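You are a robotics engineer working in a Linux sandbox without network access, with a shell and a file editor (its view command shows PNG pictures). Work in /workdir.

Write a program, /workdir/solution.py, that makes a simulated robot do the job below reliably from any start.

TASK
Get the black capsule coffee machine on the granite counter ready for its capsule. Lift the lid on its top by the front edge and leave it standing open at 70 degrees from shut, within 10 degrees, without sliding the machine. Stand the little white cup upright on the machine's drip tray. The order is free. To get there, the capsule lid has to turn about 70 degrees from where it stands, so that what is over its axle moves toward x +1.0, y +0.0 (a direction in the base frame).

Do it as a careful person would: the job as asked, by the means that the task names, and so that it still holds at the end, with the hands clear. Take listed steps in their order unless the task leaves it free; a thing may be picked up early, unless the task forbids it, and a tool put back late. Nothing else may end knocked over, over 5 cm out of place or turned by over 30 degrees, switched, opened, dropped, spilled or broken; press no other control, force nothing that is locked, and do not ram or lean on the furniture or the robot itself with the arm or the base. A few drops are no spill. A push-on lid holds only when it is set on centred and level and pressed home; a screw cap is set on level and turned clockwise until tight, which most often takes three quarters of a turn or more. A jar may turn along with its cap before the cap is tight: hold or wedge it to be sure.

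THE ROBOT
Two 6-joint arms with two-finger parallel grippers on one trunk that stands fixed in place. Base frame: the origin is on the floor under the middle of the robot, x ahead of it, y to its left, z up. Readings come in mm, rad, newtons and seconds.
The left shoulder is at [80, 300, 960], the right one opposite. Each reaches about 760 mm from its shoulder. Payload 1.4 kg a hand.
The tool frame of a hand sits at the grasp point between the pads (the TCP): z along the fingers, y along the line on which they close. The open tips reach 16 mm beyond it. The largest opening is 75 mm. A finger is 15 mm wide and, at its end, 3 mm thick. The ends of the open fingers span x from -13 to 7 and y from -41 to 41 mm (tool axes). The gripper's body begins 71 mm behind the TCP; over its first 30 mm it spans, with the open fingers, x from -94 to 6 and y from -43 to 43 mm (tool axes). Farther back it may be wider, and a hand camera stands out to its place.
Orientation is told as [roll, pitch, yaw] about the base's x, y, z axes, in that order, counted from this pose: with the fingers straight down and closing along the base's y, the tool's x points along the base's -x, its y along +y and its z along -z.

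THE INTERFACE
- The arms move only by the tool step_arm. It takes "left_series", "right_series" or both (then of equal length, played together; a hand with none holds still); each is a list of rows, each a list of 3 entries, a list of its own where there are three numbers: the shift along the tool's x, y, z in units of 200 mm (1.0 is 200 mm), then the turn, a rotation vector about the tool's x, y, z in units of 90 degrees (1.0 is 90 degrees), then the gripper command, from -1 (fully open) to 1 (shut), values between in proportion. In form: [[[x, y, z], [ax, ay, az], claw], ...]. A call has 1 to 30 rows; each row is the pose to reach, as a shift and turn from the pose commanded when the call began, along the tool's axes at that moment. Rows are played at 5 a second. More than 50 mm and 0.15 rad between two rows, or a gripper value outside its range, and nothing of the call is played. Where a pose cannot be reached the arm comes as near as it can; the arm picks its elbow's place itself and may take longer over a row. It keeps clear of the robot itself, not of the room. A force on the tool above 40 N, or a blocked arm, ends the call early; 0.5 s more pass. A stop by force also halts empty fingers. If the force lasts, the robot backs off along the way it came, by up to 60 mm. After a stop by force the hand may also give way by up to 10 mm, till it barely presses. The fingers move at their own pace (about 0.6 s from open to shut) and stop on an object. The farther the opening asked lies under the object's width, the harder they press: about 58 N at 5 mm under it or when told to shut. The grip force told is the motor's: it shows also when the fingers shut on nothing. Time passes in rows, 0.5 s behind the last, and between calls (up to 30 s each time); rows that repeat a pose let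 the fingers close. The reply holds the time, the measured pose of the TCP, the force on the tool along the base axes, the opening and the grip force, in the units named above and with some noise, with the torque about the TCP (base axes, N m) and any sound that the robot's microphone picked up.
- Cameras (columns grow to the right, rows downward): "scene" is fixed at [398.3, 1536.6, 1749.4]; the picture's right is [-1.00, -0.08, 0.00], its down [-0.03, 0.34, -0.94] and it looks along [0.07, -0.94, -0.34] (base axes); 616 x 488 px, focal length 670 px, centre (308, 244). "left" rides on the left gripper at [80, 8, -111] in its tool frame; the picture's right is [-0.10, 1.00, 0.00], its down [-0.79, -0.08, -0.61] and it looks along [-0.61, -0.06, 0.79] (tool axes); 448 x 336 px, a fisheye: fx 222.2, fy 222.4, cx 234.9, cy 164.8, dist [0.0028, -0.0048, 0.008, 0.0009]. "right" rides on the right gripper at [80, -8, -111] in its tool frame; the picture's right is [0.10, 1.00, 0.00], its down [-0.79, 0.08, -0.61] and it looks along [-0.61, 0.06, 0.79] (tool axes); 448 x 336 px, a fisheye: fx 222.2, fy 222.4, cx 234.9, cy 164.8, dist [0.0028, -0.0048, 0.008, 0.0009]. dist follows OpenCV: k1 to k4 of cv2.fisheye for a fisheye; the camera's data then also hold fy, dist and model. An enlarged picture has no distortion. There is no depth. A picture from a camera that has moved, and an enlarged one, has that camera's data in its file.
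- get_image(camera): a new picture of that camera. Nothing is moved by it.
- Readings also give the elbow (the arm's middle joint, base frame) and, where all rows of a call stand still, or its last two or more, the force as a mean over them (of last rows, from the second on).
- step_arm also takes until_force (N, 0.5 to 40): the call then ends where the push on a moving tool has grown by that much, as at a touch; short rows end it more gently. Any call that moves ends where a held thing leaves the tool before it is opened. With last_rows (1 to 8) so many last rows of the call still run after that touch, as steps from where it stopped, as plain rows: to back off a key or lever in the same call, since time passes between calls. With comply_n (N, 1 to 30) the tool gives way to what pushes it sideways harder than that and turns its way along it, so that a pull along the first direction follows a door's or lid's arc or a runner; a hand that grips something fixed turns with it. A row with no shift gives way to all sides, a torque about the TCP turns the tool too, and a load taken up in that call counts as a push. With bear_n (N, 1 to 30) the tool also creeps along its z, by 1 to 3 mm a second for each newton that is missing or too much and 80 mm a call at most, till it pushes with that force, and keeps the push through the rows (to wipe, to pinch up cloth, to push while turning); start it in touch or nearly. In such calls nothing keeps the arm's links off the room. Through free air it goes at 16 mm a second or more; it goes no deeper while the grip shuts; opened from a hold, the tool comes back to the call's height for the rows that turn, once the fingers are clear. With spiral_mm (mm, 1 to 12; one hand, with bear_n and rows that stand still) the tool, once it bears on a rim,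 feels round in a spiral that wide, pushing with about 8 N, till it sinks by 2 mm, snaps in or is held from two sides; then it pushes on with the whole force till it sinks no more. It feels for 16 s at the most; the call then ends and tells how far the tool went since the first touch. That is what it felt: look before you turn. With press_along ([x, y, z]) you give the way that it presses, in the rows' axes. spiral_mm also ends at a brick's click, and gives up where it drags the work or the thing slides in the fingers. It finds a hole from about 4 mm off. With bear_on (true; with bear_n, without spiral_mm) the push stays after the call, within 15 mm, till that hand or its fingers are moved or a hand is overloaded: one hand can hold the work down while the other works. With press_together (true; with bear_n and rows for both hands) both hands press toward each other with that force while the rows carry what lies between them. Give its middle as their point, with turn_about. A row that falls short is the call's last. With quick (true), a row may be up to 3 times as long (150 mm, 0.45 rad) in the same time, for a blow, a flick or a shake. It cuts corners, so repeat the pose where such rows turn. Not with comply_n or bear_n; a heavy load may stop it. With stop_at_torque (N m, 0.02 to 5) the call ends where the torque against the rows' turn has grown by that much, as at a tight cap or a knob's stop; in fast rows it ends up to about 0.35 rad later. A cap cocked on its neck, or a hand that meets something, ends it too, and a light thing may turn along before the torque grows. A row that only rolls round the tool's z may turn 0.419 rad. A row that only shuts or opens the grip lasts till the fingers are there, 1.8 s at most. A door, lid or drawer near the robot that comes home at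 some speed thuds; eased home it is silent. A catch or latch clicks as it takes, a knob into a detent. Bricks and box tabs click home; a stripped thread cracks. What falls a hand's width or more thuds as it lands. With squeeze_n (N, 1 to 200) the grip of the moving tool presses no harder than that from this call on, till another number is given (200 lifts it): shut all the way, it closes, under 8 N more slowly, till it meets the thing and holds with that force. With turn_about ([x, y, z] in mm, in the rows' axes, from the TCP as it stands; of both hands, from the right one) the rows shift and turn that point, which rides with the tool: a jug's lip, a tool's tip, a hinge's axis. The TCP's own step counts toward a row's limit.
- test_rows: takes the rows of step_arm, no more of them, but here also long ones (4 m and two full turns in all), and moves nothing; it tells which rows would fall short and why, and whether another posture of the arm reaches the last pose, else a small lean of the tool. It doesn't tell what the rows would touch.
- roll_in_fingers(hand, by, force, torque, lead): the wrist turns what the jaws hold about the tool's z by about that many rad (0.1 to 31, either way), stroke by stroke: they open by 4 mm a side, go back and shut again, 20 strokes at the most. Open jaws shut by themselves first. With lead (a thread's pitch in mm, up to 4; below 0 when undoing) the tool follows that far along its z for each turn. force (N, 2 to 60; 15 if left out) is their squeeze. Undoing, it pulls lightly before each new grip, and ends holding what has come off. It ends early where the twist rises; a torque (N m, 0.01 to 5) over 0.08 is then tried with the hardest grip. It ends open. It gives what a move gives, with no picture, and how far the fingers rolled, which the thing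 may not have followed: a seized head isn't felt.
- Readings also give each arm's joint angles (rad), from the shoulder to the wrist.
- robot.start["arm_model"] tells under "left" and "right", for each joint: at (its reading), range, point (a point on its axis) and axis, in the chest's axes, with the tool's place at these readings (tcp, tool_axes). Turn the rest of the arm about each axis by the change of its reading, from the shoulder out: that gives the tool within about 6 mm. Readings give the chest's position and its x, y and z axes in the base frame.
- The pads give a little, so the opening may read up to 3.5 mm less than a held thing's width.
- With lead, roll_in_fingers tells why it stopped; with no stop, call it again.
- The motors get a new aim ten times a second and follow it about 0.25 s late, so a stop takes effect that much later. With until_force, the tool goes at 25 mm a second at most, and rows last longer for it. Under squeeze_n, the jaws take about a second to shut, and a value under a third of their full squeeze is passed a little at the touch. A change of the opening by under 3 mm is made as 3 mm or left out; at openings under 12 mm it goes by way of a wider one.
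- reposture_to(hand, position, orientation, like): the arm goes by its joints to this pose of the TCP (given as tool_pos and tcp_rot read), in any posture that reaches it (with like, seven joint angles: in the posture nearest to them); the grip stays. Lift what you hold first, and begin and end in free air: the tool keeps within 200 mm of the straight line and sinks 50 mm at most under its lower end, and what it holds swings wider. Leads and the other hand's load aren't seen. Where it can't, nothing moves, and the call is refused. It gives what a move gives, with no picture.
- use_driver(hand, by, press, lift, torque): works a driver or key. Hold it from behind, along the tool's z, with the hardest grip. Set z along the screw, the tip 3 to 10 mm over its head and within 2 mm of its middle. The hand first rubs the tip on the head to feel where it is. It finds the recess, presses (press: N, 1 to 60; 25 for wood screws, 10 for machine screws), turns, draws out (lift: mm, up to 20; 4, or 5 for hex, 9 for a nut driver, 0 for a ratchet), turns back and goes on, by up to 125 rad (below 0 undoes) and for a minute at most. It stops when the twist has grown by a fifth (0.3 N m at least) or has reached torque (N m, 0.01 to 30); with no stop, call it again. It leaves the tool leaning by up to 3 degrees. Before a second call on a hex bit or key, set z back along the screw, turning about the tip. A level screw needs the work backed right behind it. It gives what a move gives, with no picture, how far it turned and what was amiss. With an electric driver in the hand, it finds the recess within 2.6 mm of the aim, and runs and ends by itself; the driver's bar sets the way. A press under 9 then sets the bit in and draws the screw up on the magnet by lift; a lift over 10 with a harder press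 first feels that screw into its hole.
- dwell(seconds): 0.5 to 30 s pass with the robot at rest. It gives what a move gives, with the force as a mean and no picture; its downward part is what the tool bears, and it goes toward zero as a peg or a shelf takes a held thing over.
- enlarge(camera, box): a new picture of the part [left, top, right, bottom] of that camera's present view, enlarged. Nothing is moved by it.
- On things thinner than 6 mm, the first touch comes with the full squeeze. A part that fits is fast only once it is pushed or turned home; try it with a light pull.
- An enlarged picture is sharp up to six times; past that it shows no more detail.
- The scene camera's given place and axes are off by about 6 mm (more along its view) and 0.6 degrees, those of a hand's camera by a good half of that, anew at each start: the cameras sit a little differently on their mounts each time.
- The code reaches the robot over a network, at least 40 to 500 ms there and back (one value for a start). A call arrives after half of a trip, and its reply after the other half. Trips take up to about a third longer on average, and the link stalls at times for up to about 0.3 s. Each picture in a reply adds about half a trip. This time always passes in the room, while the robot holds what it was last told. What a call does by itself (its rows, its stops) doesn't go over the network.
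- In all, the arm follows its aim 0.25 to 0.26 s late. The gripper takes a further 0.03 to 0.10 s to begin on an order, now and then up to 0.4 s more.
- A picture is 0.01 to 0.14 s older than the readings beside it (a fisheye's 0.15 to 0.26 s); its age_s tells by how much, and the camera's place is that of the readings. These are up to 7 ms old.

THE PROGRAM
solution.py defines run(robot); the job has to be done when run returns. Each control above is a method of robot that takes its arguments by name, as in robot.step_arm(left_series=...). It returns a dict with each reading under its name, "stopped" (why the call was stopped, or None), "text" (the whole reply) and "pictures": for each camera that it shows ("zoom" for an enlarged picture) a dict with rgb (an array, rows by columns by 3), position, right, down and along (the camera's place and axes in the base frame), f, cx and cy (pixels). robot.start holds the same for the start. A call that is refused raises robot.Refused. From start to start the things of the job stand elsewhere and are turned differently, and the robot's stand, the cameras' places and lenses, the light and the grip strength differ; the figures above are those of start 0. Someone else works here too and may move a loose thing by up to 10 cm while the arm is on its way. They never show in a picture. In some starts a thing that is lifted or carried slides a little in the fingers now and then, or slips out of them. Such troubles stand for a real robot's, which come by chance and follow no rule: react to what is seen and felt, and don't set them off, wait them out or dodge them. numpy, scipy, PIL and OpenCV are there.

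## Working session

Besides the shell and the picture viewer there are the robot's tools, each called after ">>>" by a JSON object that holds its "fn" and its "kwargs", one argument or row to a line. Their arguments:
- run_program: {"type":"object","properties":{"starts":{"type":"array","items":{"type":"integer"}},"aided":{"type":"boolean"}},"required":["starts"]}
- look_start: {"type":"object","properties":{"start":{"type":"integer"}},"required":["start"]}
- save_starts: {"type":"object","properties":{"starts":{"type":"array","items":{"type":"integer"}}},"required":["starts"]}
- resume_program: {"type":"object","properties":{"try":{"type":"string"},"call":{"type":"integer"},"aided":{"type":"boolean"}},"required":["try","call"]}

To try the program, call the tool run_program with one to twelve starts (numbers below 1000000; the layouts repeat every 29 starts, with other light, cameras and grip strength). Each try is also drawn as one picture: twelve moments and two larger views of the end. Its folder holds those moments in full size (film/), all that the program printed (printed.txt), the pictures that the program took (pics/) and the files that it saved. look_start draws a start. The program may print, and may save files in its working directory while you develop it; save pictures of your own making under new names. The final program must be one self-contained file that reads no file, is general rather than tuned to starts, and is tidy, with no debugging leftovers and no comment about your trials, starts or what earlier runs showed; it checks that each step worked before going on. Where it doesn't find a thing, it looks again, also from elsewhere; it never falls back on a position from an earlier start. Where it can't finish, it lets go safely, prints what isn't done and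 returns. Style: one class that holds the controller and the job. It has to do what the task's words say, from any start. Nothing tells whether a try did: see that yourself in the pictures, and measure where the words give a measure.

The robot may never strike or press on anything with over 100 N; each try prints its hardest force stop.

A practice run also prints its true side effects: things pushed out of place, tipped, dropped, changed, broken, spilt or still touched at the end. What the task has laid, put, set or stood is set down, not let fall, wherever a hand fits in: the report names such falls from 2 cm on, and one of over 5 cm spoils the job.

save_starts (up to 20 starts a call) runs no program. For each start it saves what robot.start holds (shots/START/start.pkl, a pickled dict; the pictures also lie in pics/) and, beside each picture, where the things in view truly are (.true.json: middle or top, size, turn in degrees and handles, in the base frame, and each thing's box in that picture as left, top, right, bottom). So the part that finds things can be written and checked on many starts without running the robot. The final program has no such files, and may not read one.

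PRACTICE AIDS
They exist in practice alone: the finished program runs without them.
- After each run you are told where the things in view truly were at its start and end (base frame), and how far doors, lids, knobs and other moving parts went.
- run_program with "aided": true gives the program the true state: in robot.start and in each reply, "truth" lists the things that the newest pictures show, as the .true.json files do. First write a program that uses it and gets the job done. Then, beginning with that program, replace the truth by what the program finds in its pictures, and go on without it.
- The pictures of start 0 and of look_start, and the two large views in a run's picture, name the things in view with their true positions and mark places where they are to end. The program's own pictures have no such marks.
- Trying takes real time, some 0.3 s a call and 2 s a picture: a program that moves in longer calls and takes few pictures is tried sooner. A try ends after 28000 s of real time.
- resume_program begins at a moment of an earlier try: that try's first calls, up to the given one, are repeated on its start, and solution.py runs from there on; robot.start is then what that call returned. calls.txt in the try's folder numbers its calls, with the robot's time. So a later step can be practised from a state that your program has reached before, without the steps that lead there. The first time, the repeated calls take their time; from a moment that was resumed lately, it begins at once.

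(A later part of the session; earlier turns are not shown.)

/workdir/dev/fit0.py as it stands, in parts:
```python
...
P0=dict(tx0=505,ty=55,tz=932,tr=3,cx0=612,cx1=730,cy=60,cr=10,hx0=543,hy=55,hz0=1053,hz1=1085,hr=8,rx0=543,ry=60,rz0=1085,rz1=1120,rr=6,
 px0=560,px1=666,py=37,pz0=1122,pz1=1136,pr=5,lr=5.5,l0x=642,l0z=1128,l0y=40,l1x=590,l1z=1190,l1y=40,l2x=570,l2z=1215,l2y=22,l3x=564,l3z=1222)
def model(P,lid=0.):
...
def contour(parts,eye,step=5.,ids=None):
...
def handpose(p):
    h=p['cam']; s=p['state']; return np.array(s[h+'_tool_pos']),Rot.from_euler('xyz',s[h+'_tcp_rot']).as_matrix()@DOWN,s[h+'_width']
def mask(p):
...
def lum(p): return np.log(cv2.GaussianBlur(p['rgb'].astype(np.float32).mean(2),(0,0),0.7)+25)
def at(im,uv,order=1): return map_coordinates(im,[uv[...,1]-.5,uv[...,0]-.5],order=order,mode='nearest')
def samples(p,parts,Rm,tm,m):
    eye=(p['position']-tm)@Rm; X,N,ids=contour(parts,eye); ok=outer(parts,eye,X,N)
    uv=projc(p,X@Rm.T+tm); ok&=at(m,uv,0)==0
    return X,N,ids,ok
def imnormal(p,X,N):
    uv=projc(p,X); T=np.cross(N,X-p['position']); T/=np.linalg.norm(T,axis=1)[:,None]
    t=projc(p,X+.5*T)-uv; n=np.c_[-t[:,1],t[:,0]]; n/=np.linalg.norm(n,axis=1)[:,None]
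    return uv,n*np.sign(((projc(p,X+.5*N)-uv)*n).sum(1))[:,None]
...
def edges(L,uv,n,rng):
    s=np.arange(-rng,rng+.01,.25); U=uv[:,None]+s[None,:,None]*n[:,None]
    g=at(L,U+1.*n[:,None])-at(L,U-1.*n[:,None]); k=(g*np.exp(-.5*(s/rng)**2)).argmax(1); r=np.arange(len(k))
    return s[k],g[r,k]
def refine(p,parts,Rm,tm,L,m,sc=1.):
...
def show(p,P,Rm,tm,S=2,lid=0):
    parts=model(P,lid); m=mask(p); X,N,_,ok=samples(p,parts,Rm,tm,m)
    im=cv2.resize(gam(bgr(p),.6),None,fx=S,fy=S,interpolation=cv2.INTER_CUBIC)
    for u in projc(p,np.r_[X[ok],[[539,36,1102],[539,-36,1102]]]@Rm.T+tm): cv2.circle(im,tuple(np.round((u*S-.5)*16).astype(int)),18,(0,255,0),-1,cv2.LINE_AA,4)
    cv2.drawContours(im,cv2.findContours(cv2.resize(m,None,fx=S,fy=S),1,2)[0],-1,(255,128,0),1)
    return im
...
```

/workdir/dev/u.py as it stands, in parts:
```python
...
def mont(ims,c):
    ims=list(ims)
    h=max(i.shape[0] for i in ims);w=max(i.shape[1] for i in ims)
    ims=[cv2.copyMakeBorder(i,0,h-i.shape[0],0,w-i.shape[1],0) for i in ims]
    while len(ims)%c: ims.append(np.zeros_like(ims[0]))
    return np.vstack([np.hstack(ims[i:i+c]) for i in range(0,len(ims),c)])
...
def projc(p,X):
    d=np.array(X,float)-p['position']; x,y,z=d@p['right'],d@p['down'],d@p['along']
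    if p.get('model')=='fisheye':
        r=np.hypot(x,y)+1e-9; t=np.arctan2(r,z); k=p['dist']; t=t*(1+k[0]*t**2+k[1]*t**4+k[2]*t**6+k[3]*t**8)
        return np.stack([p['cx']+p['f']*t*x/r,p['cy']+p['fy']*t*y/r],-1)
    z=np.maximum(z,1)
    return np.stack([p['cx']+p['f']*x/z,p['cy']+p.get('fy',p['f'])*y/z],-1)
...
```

View /workdir/v/m1.png

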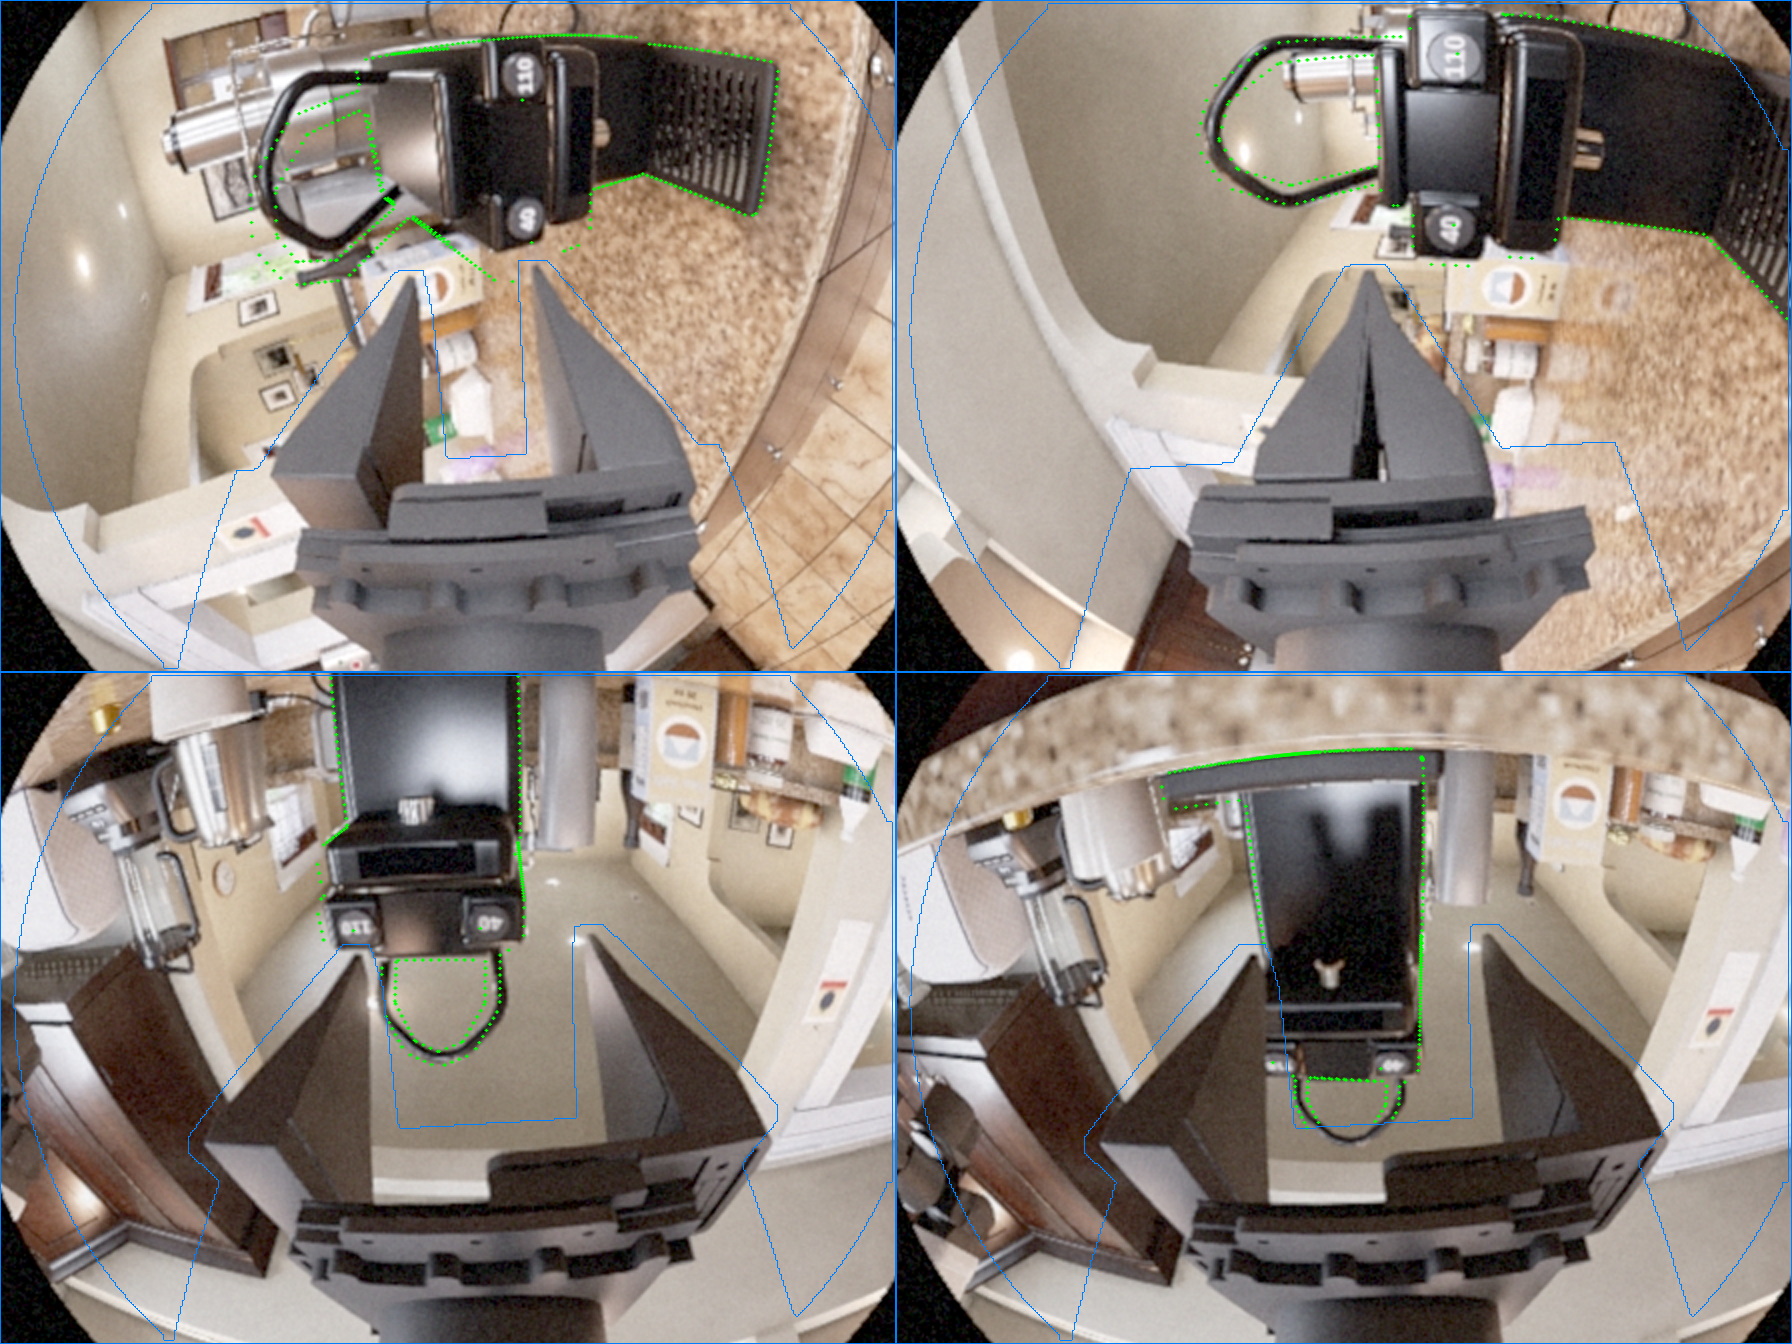

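```bash
cd /workdir; cat > dev/fit1.py <<'E'
from fit0 import *
rng=np.random.default_rng(0)
def stepmaps(p,L):
    Ls=cv2.GaussianBlur(L,(0,0),1.); ref=np.percentile(Ls,70); M=[]
    for b in range(12):
        n=np.array([np.cos(b*np.pi/6),np.sin(b*np.pi/6)])*2
        sh=lambda d: cv2.warpAffine(Ls,np.float32([[1,0,d[0]],[0,1,d[1]]]),L.shape[::-1],borderMode=cv2.BORDER_REPLICATE)
        i,o=sh(n),sh(-n); M.append(np.clip((o-i)/.6,0,1)*np.clip((ref-.45-i)/.4,0,1))
    return np.array(M)
def search(p,parts,Rm,tm,L,m,st=15,sr=3.5,pivot=None):
    X,N,_,ok=samples(p,parts,Rm,tm,m*0); X=X[ok]@Rm.T+tm; N=N[ok]@Rm.T
    uv,n=imnormal(p,X,N); k=[]; used=set()
    for i,(u,nn) in enumerate(zip(uv,n)):
        key=(int(u[0]//7),int(u[1]//7),int(np.arctan2(*nn)//1))
        if key not in used: used.add(key); k.append(i)
    X=X[k]; n=n[k]; b=np.round(np.arctan2(n[:,1],n[:,0])/(np.pi/6)).astype(int)%12
    M=stepmaps(p,L); c=handpose(p)[0] if pivot is None else pivot; sg=np.r_[[st]*3,[np.radians(sr)]*3]; H,W=L.shape
    x=rng.normal(size=(4000,6))*sg
    for wid in(6,5,4,3,2,1,1):
        Mw=np.array([cv2.GaussianBlur(cv2.dilate(a,np.ones((2*wid-1,)*2,np.uint8)),(0,0),wid*.6) for a in M]); Mw[:,m>0]=.3
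        Rs=Rot.from_rotvec(x[:,3:]).as_matrix(); U=projc(p,(X-c)@Rs.transpose(0,2,1)+c+x[:,None,:3]).astype(int)
        S=Mw[b,np.clip(U[...,1],0,H-1),np.clip(U[...,0],0,W-1)].mean(1)-.002*((x/sg)**2).sum(1)
        top=x[np.argsort(-S)[:40]]
        x=np.r_[top,top[rng.integers(0,20,1500)]+.5*(top[rng.integers(0,40,1500)]-top[rng.integers(0,40,1500)])+rng.normal(size=(1500,6))*sg*.015*wid]
    D=Rot.from_rotvec(top[0,3:]).as_matrix()
    return D@Rm,D@(tm-c)+c+top[0,:3],S.max()
def fit(p,P,y0,lid=0.):
    parts=model(P,lid); L=lum(p); m=mask(p); Rm,tm,s=search(p,parts,np.eye(3),np.array([0,y0,0.]),L,m)
    Rm,tm,info=refine(p,parts,Rm,tm,L,m,p['f']/222*.7); info['coarse']=s
    return Rm,tm,info
def digits(p,Rm,tm,B):
    g=cv2.GaussianBlur(p['rgb'].astype(np.float32).min(2),(0,0),.6); out=[]; m=mask(p)
    for s in(1,-1):
        c=np.array([B[0],s*B[1],B[2]]); yy,zz=np.mgrid[-9:9.1:.5,-9:9.1:.5]; k=np.hypot(yy,zz)<9.1
        for it in range(4):
            X=c+np.c_[0*yy[k],yy[k],zz[k]]; uv=projc(p,X@Rm.T+tm); v=at(g,uv); w=np.clip(v-np.percentile(v,50)-10,0,None)
            if w.sum()<=0: break
            c=(X*w[:,None]).sum(0)/w.sum()
        if at(m,uv,0).max()==0 and w.max()>30: out.append((s,projc(p,c@Rm.T+tm),c))
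    return out
if __name__=='__main__':
    P=dict(P0,lr=4.5,hy=53,l1y=43); V=[]
    for s in(4,6,18,27):
        for p in pickle.load(open(f'runs/023_start{s}/log.pkl','rb'))[:7]:
            Rm,tm,i=fit(p,P,p['y0']); q,R,w=handpose(p)
            print(s,p['tag'],i['n'],round(i['inl'],2),round(i['coarse'],2),(q-tm)@Rm+[0,p['y0'],0]-q,np.degrees(Rot.from_matrix(Rm.T).as_rotvec()),[d[2] for d in digits(p,Rm,tm,(539,36,1102))])
            V.append([p,Rm,tm,i,s])
    pickle.dump(V,open('/tmp/V.pkl','wb'))
E
time python3 dev/fit1.py
```

```text
4 survey 230 0.56 0.55 [-30.  -21.8   8.4] [-3.5 -4.8  4.6] [array([ 539. ,   30. , 1094.8]), array([ 539. ,  -46.6, 1097.4])]
4 high 220 0.5 0.51 [-13.4 -11.6  29.6] [-5.1 -5.9  1.9] [array([ 539. ,   34.1, 1098.7]), array([ 539. ,  -39.4, 1099.5])]
4 prepop0 302 0.48 0.61 [-11.4   1.   16.2] [-2.6 -3.2 -0.1] [array([ 539. ,   37.2, 1100.9]), array([ 539. ,  -36.1, 1100.4])]
4 prepop1 309 0.48 0.6 [-9.4  3.4 18.6] [-2.9 -0.8 -2.1] [array([ 539. ,  -34.1, 1100. ])]
4 prelift 197 0.71 0.66 [-22.2  11.4  21.1] [-2.4 -1.8 -2.7] [array([ 539. ,   39.7, 1102.4]), array([ 539. ,  -34.2, 1102.3])]
4 front 188 0.59 0.57 [-36.1   8.1  17.8] [-2.8  2.  -3.6] [array([ 539. ,   39.6, 1103.5]), array([ 539. ,  -42.4, 1104.5])]
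4 preplace 296 0.7 0.56 [-22.   12.3  15.8] [-2.9 -0.  -5.2] [array([ 539. ,   42.6, 1099.5])]
6 survey 206 0.63 0.51 [-25.2  18.3 -20.7] [ 3.2 -0.8 -4.8] [array([ 539. ,   46.7, 1092.2]), array([ 539. ,  -32.8, 1090.5])]
6 high 235 0.54 0.52 [-26.9   7.5 -25.2] [ 4.6  1.7 -3.3] [array([ 539. ,   41.2, 1091.6]), array([ 539. ,  -38.1, 1088.7])]
6 prepop0 275 0.58 0.51 [  1.9   1.  -17.9] [ 3.5  2.4 -1.3] [array([ 539. ,   38. , 1100.4]), array([ 539. ,  -35.9, 1098.6])]
6 prepop1 237 0.53 0.45 [ -1.4  -1.5 -20.1] [ 3.9  1.5 -1.6] [array([ 539. ,  -34.7, 1094.3])]
6 prelift 315 0.52 0.54 [-1.5 12.1 -6. ] [ 1.9  9.3 -8.4] [array([ 539. ,  -31.7, 1110.7])]
6 front 150 0.67 0.49 [  1.8  -1.1 -17.7] [3.4 3.7 1.5] [array([ 539. ,  -40.8, 1100.1])]
6 preplace 265 0.95 0.4 [-18.2   7.3 -16.5] [ 4. 10. -3.] []
18 survey 273 0.59 0.6 [-10.1  10.6 -25.1] [ 3.2  3.7 -1.2] [array([ 539. ,   35.6, 1095.2]), array([ 539. ,  -40.8, 1095.5])]
18 high 258 0.57 0.6 [ -4.4  10.8 -28.1] [ 4.1  7.8 -1.7] [array([ 539. ,   35.3, 1099.1]), array([ 539. ,  -39.1, 1099.2])]
18 prepop0 305 0.58 0.65 [  4.3  11.8 -26.4] [ 2.1  6.5 -5.4] [array([ 539. ,   37.9, 1102.8]), array([ 539. ,  -33.1, 1100.7])]
18 prepop1 293 0.52 0.59 [ -0.4  10.  -24.5] [ 2.1  8.3 -7. ] [array([ 539. ,   42.4, 1102.1]), array([ 539. ,  -30.2, 1098.3])]
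18 prelift 261 0.55 0.65 [ 13.3   9.5 -31.7] [ 4.2  7.4 -5.5] [array([ 539. ,  -31.5, 1104.5])]
18 front 190 0.54 0.49 [-15.8  13.4 -26.7] [ 4.4 10.8 -3.3] [array([ 539. ,   38.1, 1104.5]), array([ 539. ,  -43.3, 1105.5])]
18 preplace 303 0.8 0.44 [  3.2 -13.2  10.1] [3.4 1.1 4.6] []
27 survey 229 0.59 0.56 [-23.6  -3.9   1. ] [-0.3 -1.6  1.7] [array([ 539. ,   34.1, 1097.1]), array([ 539. ,  -41.3, 1097.5])]
27 high 240 0.52 0.58 [-21.   -8.5   2.5] [-0.5 -1.7  2.8] [array([ 539. ,   33.1, 1097.1]), array([ 539. ,  -41.9, 1099.1])]
27 prepop0 349 0.49 0.64 [-12.6  -8.6   3.1] [ 0.2 -1.9 -0.1] [array([ 539. ,   36.8, 1100.4]), array([ 539. ,  -37.2, 1099.5])]
27 prepop1 277 0.51 0.61 [-8.7 -6.8  5.5] [-0.3 -0.8 -1.7] [array([ 539. ,  -35.2, 1102.7])]
27 prelift 201 0.69 0.7 [-13.1  -1.5   7.8] [-0.6  0.7 -1.3] [array([ 539. ,   39.1, 1104.6]), array([ 539. ,  -34.9, 1104.9])]
27 front 208 0.59 0.56 [-35.6  10.6  -0.9] [-1.1  3.1 -1.4] [array([ 539. ,   39.7, 1103.6])]
27 preplace 316 0.86 0.45 [-52.6  10.6  -0. ] [-0.3  7.9 -2.1] [array([ 539. ,   40. , 1102.9])]
real	0m12.584s
user	0m11.817s
sys	0m0.946s
```

```bash
cd /workdir; cat > dev/fit2.py <<'E'
from fit1 import *
V=pickle.load(open('/tmp/V.pkl','rb')); P=dict(P0,lr=4.5,hy=53,l1y=43)
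V=[v for v in V if v[0]['tag']!='preplace' or v[4]==4]
sig={k:6. for k in P}
for k,s in dict(tx0=.3,tz=.3,l3x=.5,l3z=.5,rz1=.5,tr=1,cr=2,hr=2,rr=2,pr=1,l0x=4,l0z=.1).items(): sig[k]=s
keys=list(P); Pin=dict(P); B=(539,36,1102)
for it,rg in enumerate((5,5,4,4,3,3,2,2,2)):
    n=len(keys)+6*len(V); H=np.zeros((n,n)); b=np.zeros(n); inl=[]
    Ms=[model(dict(P,**{k:P[k]+.1})) for k in keys]; parts=model(P)
    for vi,v in enumerate(V):
        p,Rm,tm=v[:3]; L=lum(p); m=mask(p); eye=(p['position']-tm)@Rm
        X,N,ids,ok=samples(p,parts,Rm,tm,m); W=X[ok]@Rm.T+tm; uv,nr=imnormal(p,W,N[ok]@Rm.T); d,g=edges(L,uv,nr,rg); c=W.mean(0)
        D6=lambda W:[.1*e+0*W for e in np.eye(3)]+[np.cross(e*.001,W-c) for e in np.eye(3)]
        Jp=np.stack([((projc(p,contour(M,eye,ids=ids)[0][ok]@Rm.T+tm)-uv)*nr).sum(1) for M in Ms]+[((projc(p,W+D)-uv)*nr).sum(1) for D in D6(W)],1)*10
        w=np.clip(g-.1,0,.6)/(1+(d/max(.6,rg/3))**2); inl.append(((abs(d)<.8)&(g>.2)).mean())
        for s,u,_ in digits(p,Rm,tm,B):
            Wb=np.array([[B[0],s*B[1],B[2]]])@Rm.T+tm; u0=projc(p,Wb)[0]
            Jb=np.c_[np.zeros((2,len(keys))),np.stack([projc(p,Wb+D)[0]-u0 for D in D6(Wb)],1)*10]
            Jp=np.r_[Jp,Jb]; d=np.r_[d,u-u0]; w=np.r_[w,[6/(1+((u-u0)**2).sum()/rg**2)]*2]
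        ix=np.r_[:len(keys),len(keys)+6*vi:len(keys)+6*vi+6]; H[np.ix_(ix,ix)]+=Jp.T@(Jp*w[:,None]); b[ix]+=Jp.T@(w*d); v[3]=c
    for i,k in enumerate(keys): H[i,i]+=20/sig[k]**2; b[i]+=20*(Pin[k]-P[k])/sig[k]**2
    x=np.linalg.solve(H+.02*np.eye(n),b)
    for i,k in enumerate(keys): P[k]+=x[i]
    for vi,v in enumerate(V):
        y=x[len(keys)+6*vi:][:6]; D=Rot.from_rotvec(y[3:]*.01).as_matrix(); v[1]=D@v[1]; v[2]=D@(v[2]-v[3])+v[3]+y[:3]
    print(it,round(np.mean(inl),3))
print({k:round(float(a),1) for k,a in P.items()})
for v,i in zip(V,inl):
    p,Rm,tm=v[:3]; q,R,w=handpose(p); print(v[4],p['tag'],round(i,2),(q-tm)@Rm+[0,p['y0'],0]-q,np.degrees(Rot.from_matrix(Rm.T).as_rotvec()))
pickle.dump((V,P),open('/tmp/V2.pkl','wb'))
cv2.imwrite('v/m1.png',mont([show(V[i][0],P,V[i][1],V[i][2],3)[:620,150:1250] for i in(0,2,4,5)],2))
E
time python3 dev/fit2.py
```

```text
0 0.463
1 0.548
2 0.591
3 0.614
4 0.649
5 0.656
6 0.705
7 0.703
8 0.701
{'tx0': 505.0, 'ty': 54.6, 'tz': 932.0, 'tr': 3.1, 'cx0': 612.9, 'cx1': 730.1, 'cy': 57.7, 'cr': 10.1, 'hx0': 542.8, 'hy': 48.6, 'hz0': 1051.8, 'hz1': 1085.0, 'hr': 8.1, 'rx0': 541.9, 'ry': 53.7, 'rz0': 1085.1, 'rz1': 1120.0, 'rr': 6.3, 'px0': 561.2, 'px1': 666.8, 'py': 38.2, 'pz0': 1122.0, 'pz1': 1136.0, 'pr': 5.0, 'lr': 3.5, 'l0x': 643.4, 'l0z': 1128.0, 'l0y': 36.2, 'l1x': 588.9, 'l1z': 1192.1, 'l1y': 45.1, 'l2x': 571.4, 'l2z': 1214.1, 'l2y': 21.4, 'l3x': 564.0, 'l3z': 1221.9}
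4 survey 0.71 [-7.  -6.1 10.5] [-3.5 -3.5  0. ]
4 high 0.54 [-6.7 -5.8 28.6] [-5.3 -6.   0. ]
4 prepop0 0.71 [-8.1  2.2 16.4] [-2.8 -2.7 -0.7]
4 prepop1 0.68 [-8.1  1.2 16.5] [-2.6 -2.7 -0.8]
4 prelift 0.85 [-17.9   7.7  18.1] [-2.2 -4.2 -1. ]
4 front 0.73 [-10.5  -1.1  15.3] [-3.  -3.7 -1.2]
4 preplace 0.85 [-24.8  -0.2  15.8] [-3.  -0.1 -1.9]
6 survey 0.79 [  4.6   4.9 -11.9] [ 3.3  2.2 -1.4]
6 high 0.69 [ -0.5   5.1 -19.7] [ 3.8  4.1 -1.8]
6 prepop0 0.7 [  5.4   2.2 -16.1] [ 2.8  3.1 -1.2]
6 prepop1 0.61 [  4.5   0.6 -16. ] [ 2.7  3.1 -1.3]
6 prelift 0.38 [ -2.7   1.  -16.5] [ 1.7  6.4 -4.6]
6 front 0.73 [  9.9   7.1 -14.3] [ 4.   2.2 -1.3]
18 survey 0.8 [  6.   13.5 -20.7] [ 3.2  5.  -2.1]
18 high 0.75 [  2.3  13.3 -29.1] [ 4.1  7.6 -2.4]
18 prepop0 0.75 [  5.2   8.2 -26.5] [ 2.1  6.7 -3.8]
18 prepop1 0.53 [  3.7   5.7 -26.2] [ 1.7  6.6 -4.2]
18 prelift 0.69 [ 17.6   4.8 -33.7] [ 4.   5.8 -3. ]
18 front 0.56 [  5.7  12.3 -15.8] [ 4.3 12.6 -3.3]
27 survey 0.82 [-10.1   0.5   0.6] [-0.4 -1.7  0.1]
27 high 0.68 [-10.6   0.2   0.8] [-0.5 -2.1  0. ]
27 prepop0 0.72 [-8.2 -6.6  4.3] [-0.2 -1.  -0.5]
27 prepop1 0.73 [-9.1 -7.9  4.4] [-0.1 -1.1 -0.7]
27 prelift 0.85 [-9.  -3.4  2.8] [-0.2 -2.1 -0.3]
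27 front 0.67 [-16.3   4.5   0.2] [-0.8  0.2 -0.6]
real	0m25.524s
user	0m24.877s
sys	0m0.775s
```

View /workdir/v/m1.png

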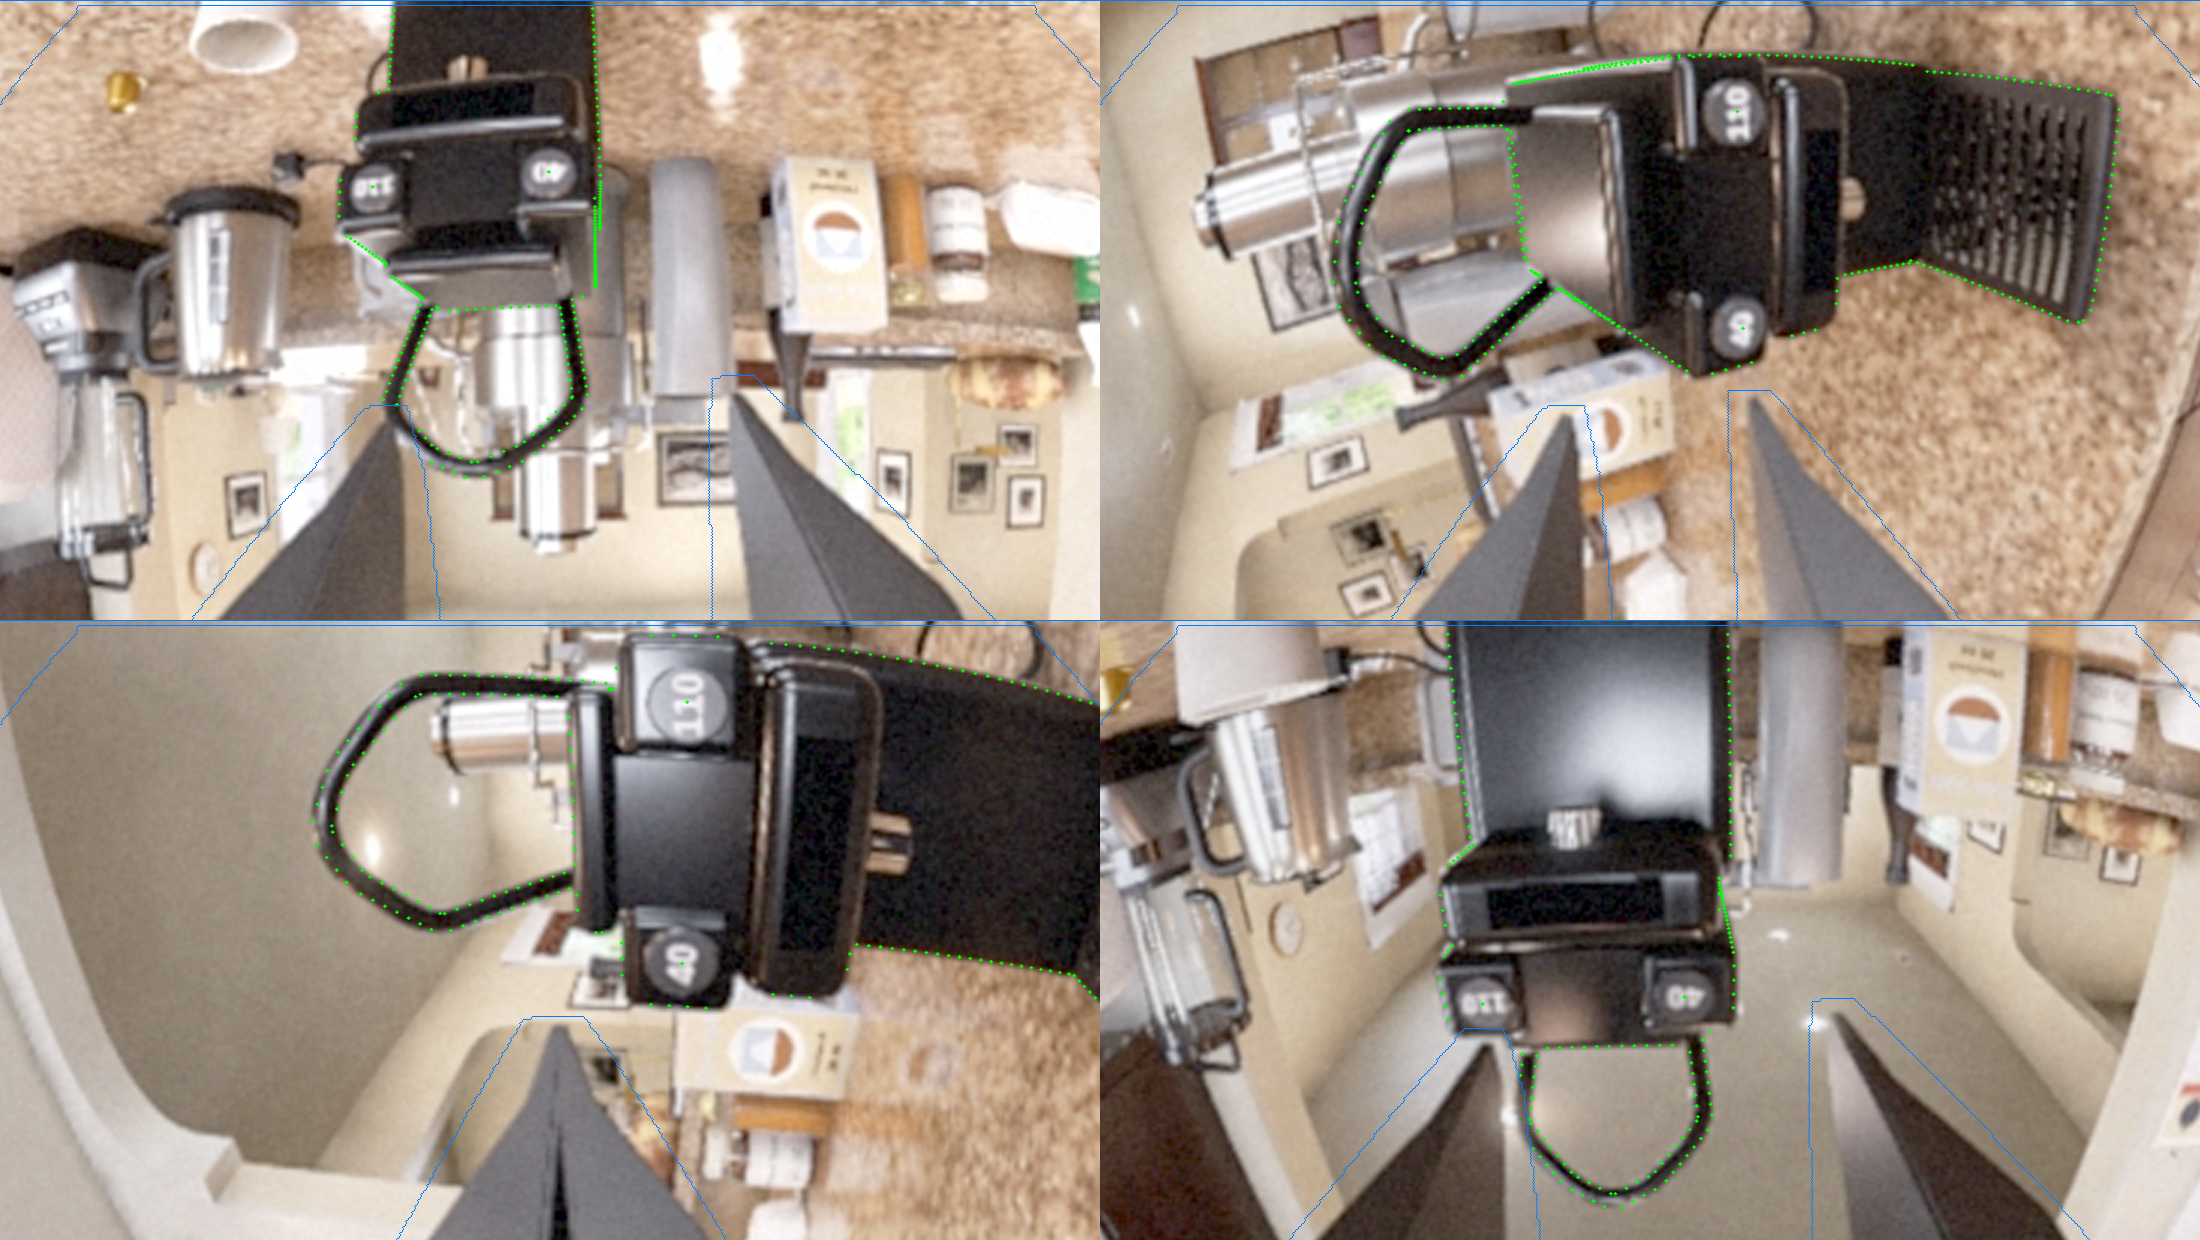

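```bash
cd /workdir; ls; ls dev runs | head -100
```

```text
dev
pics
runs
shots
solution.py
start0
v
dev:
base.py
e1.py
e10.py
e11.py
e12.py
e13.py
e2.py
e3.py
e4.py
e5.py
e6.py
e7.py
e8.py
e9.py
fit0.py
fit1.py
fit2.py
kin.py
u.py
z.py

runs:
003_start1
003_start29
004_start29
005_start1
006_start1
007_start1
008_start1
009_start3
010_start3
011_start0
012_start0
013_start0
013_start2
014_start2
015_start2
016_start0
016_start1
016_start3
016_start4
017_start4
018_start4
019_start4
020_start1
021_start1
022_start1
023_start18
023_start27
023_start4
023_start6
```

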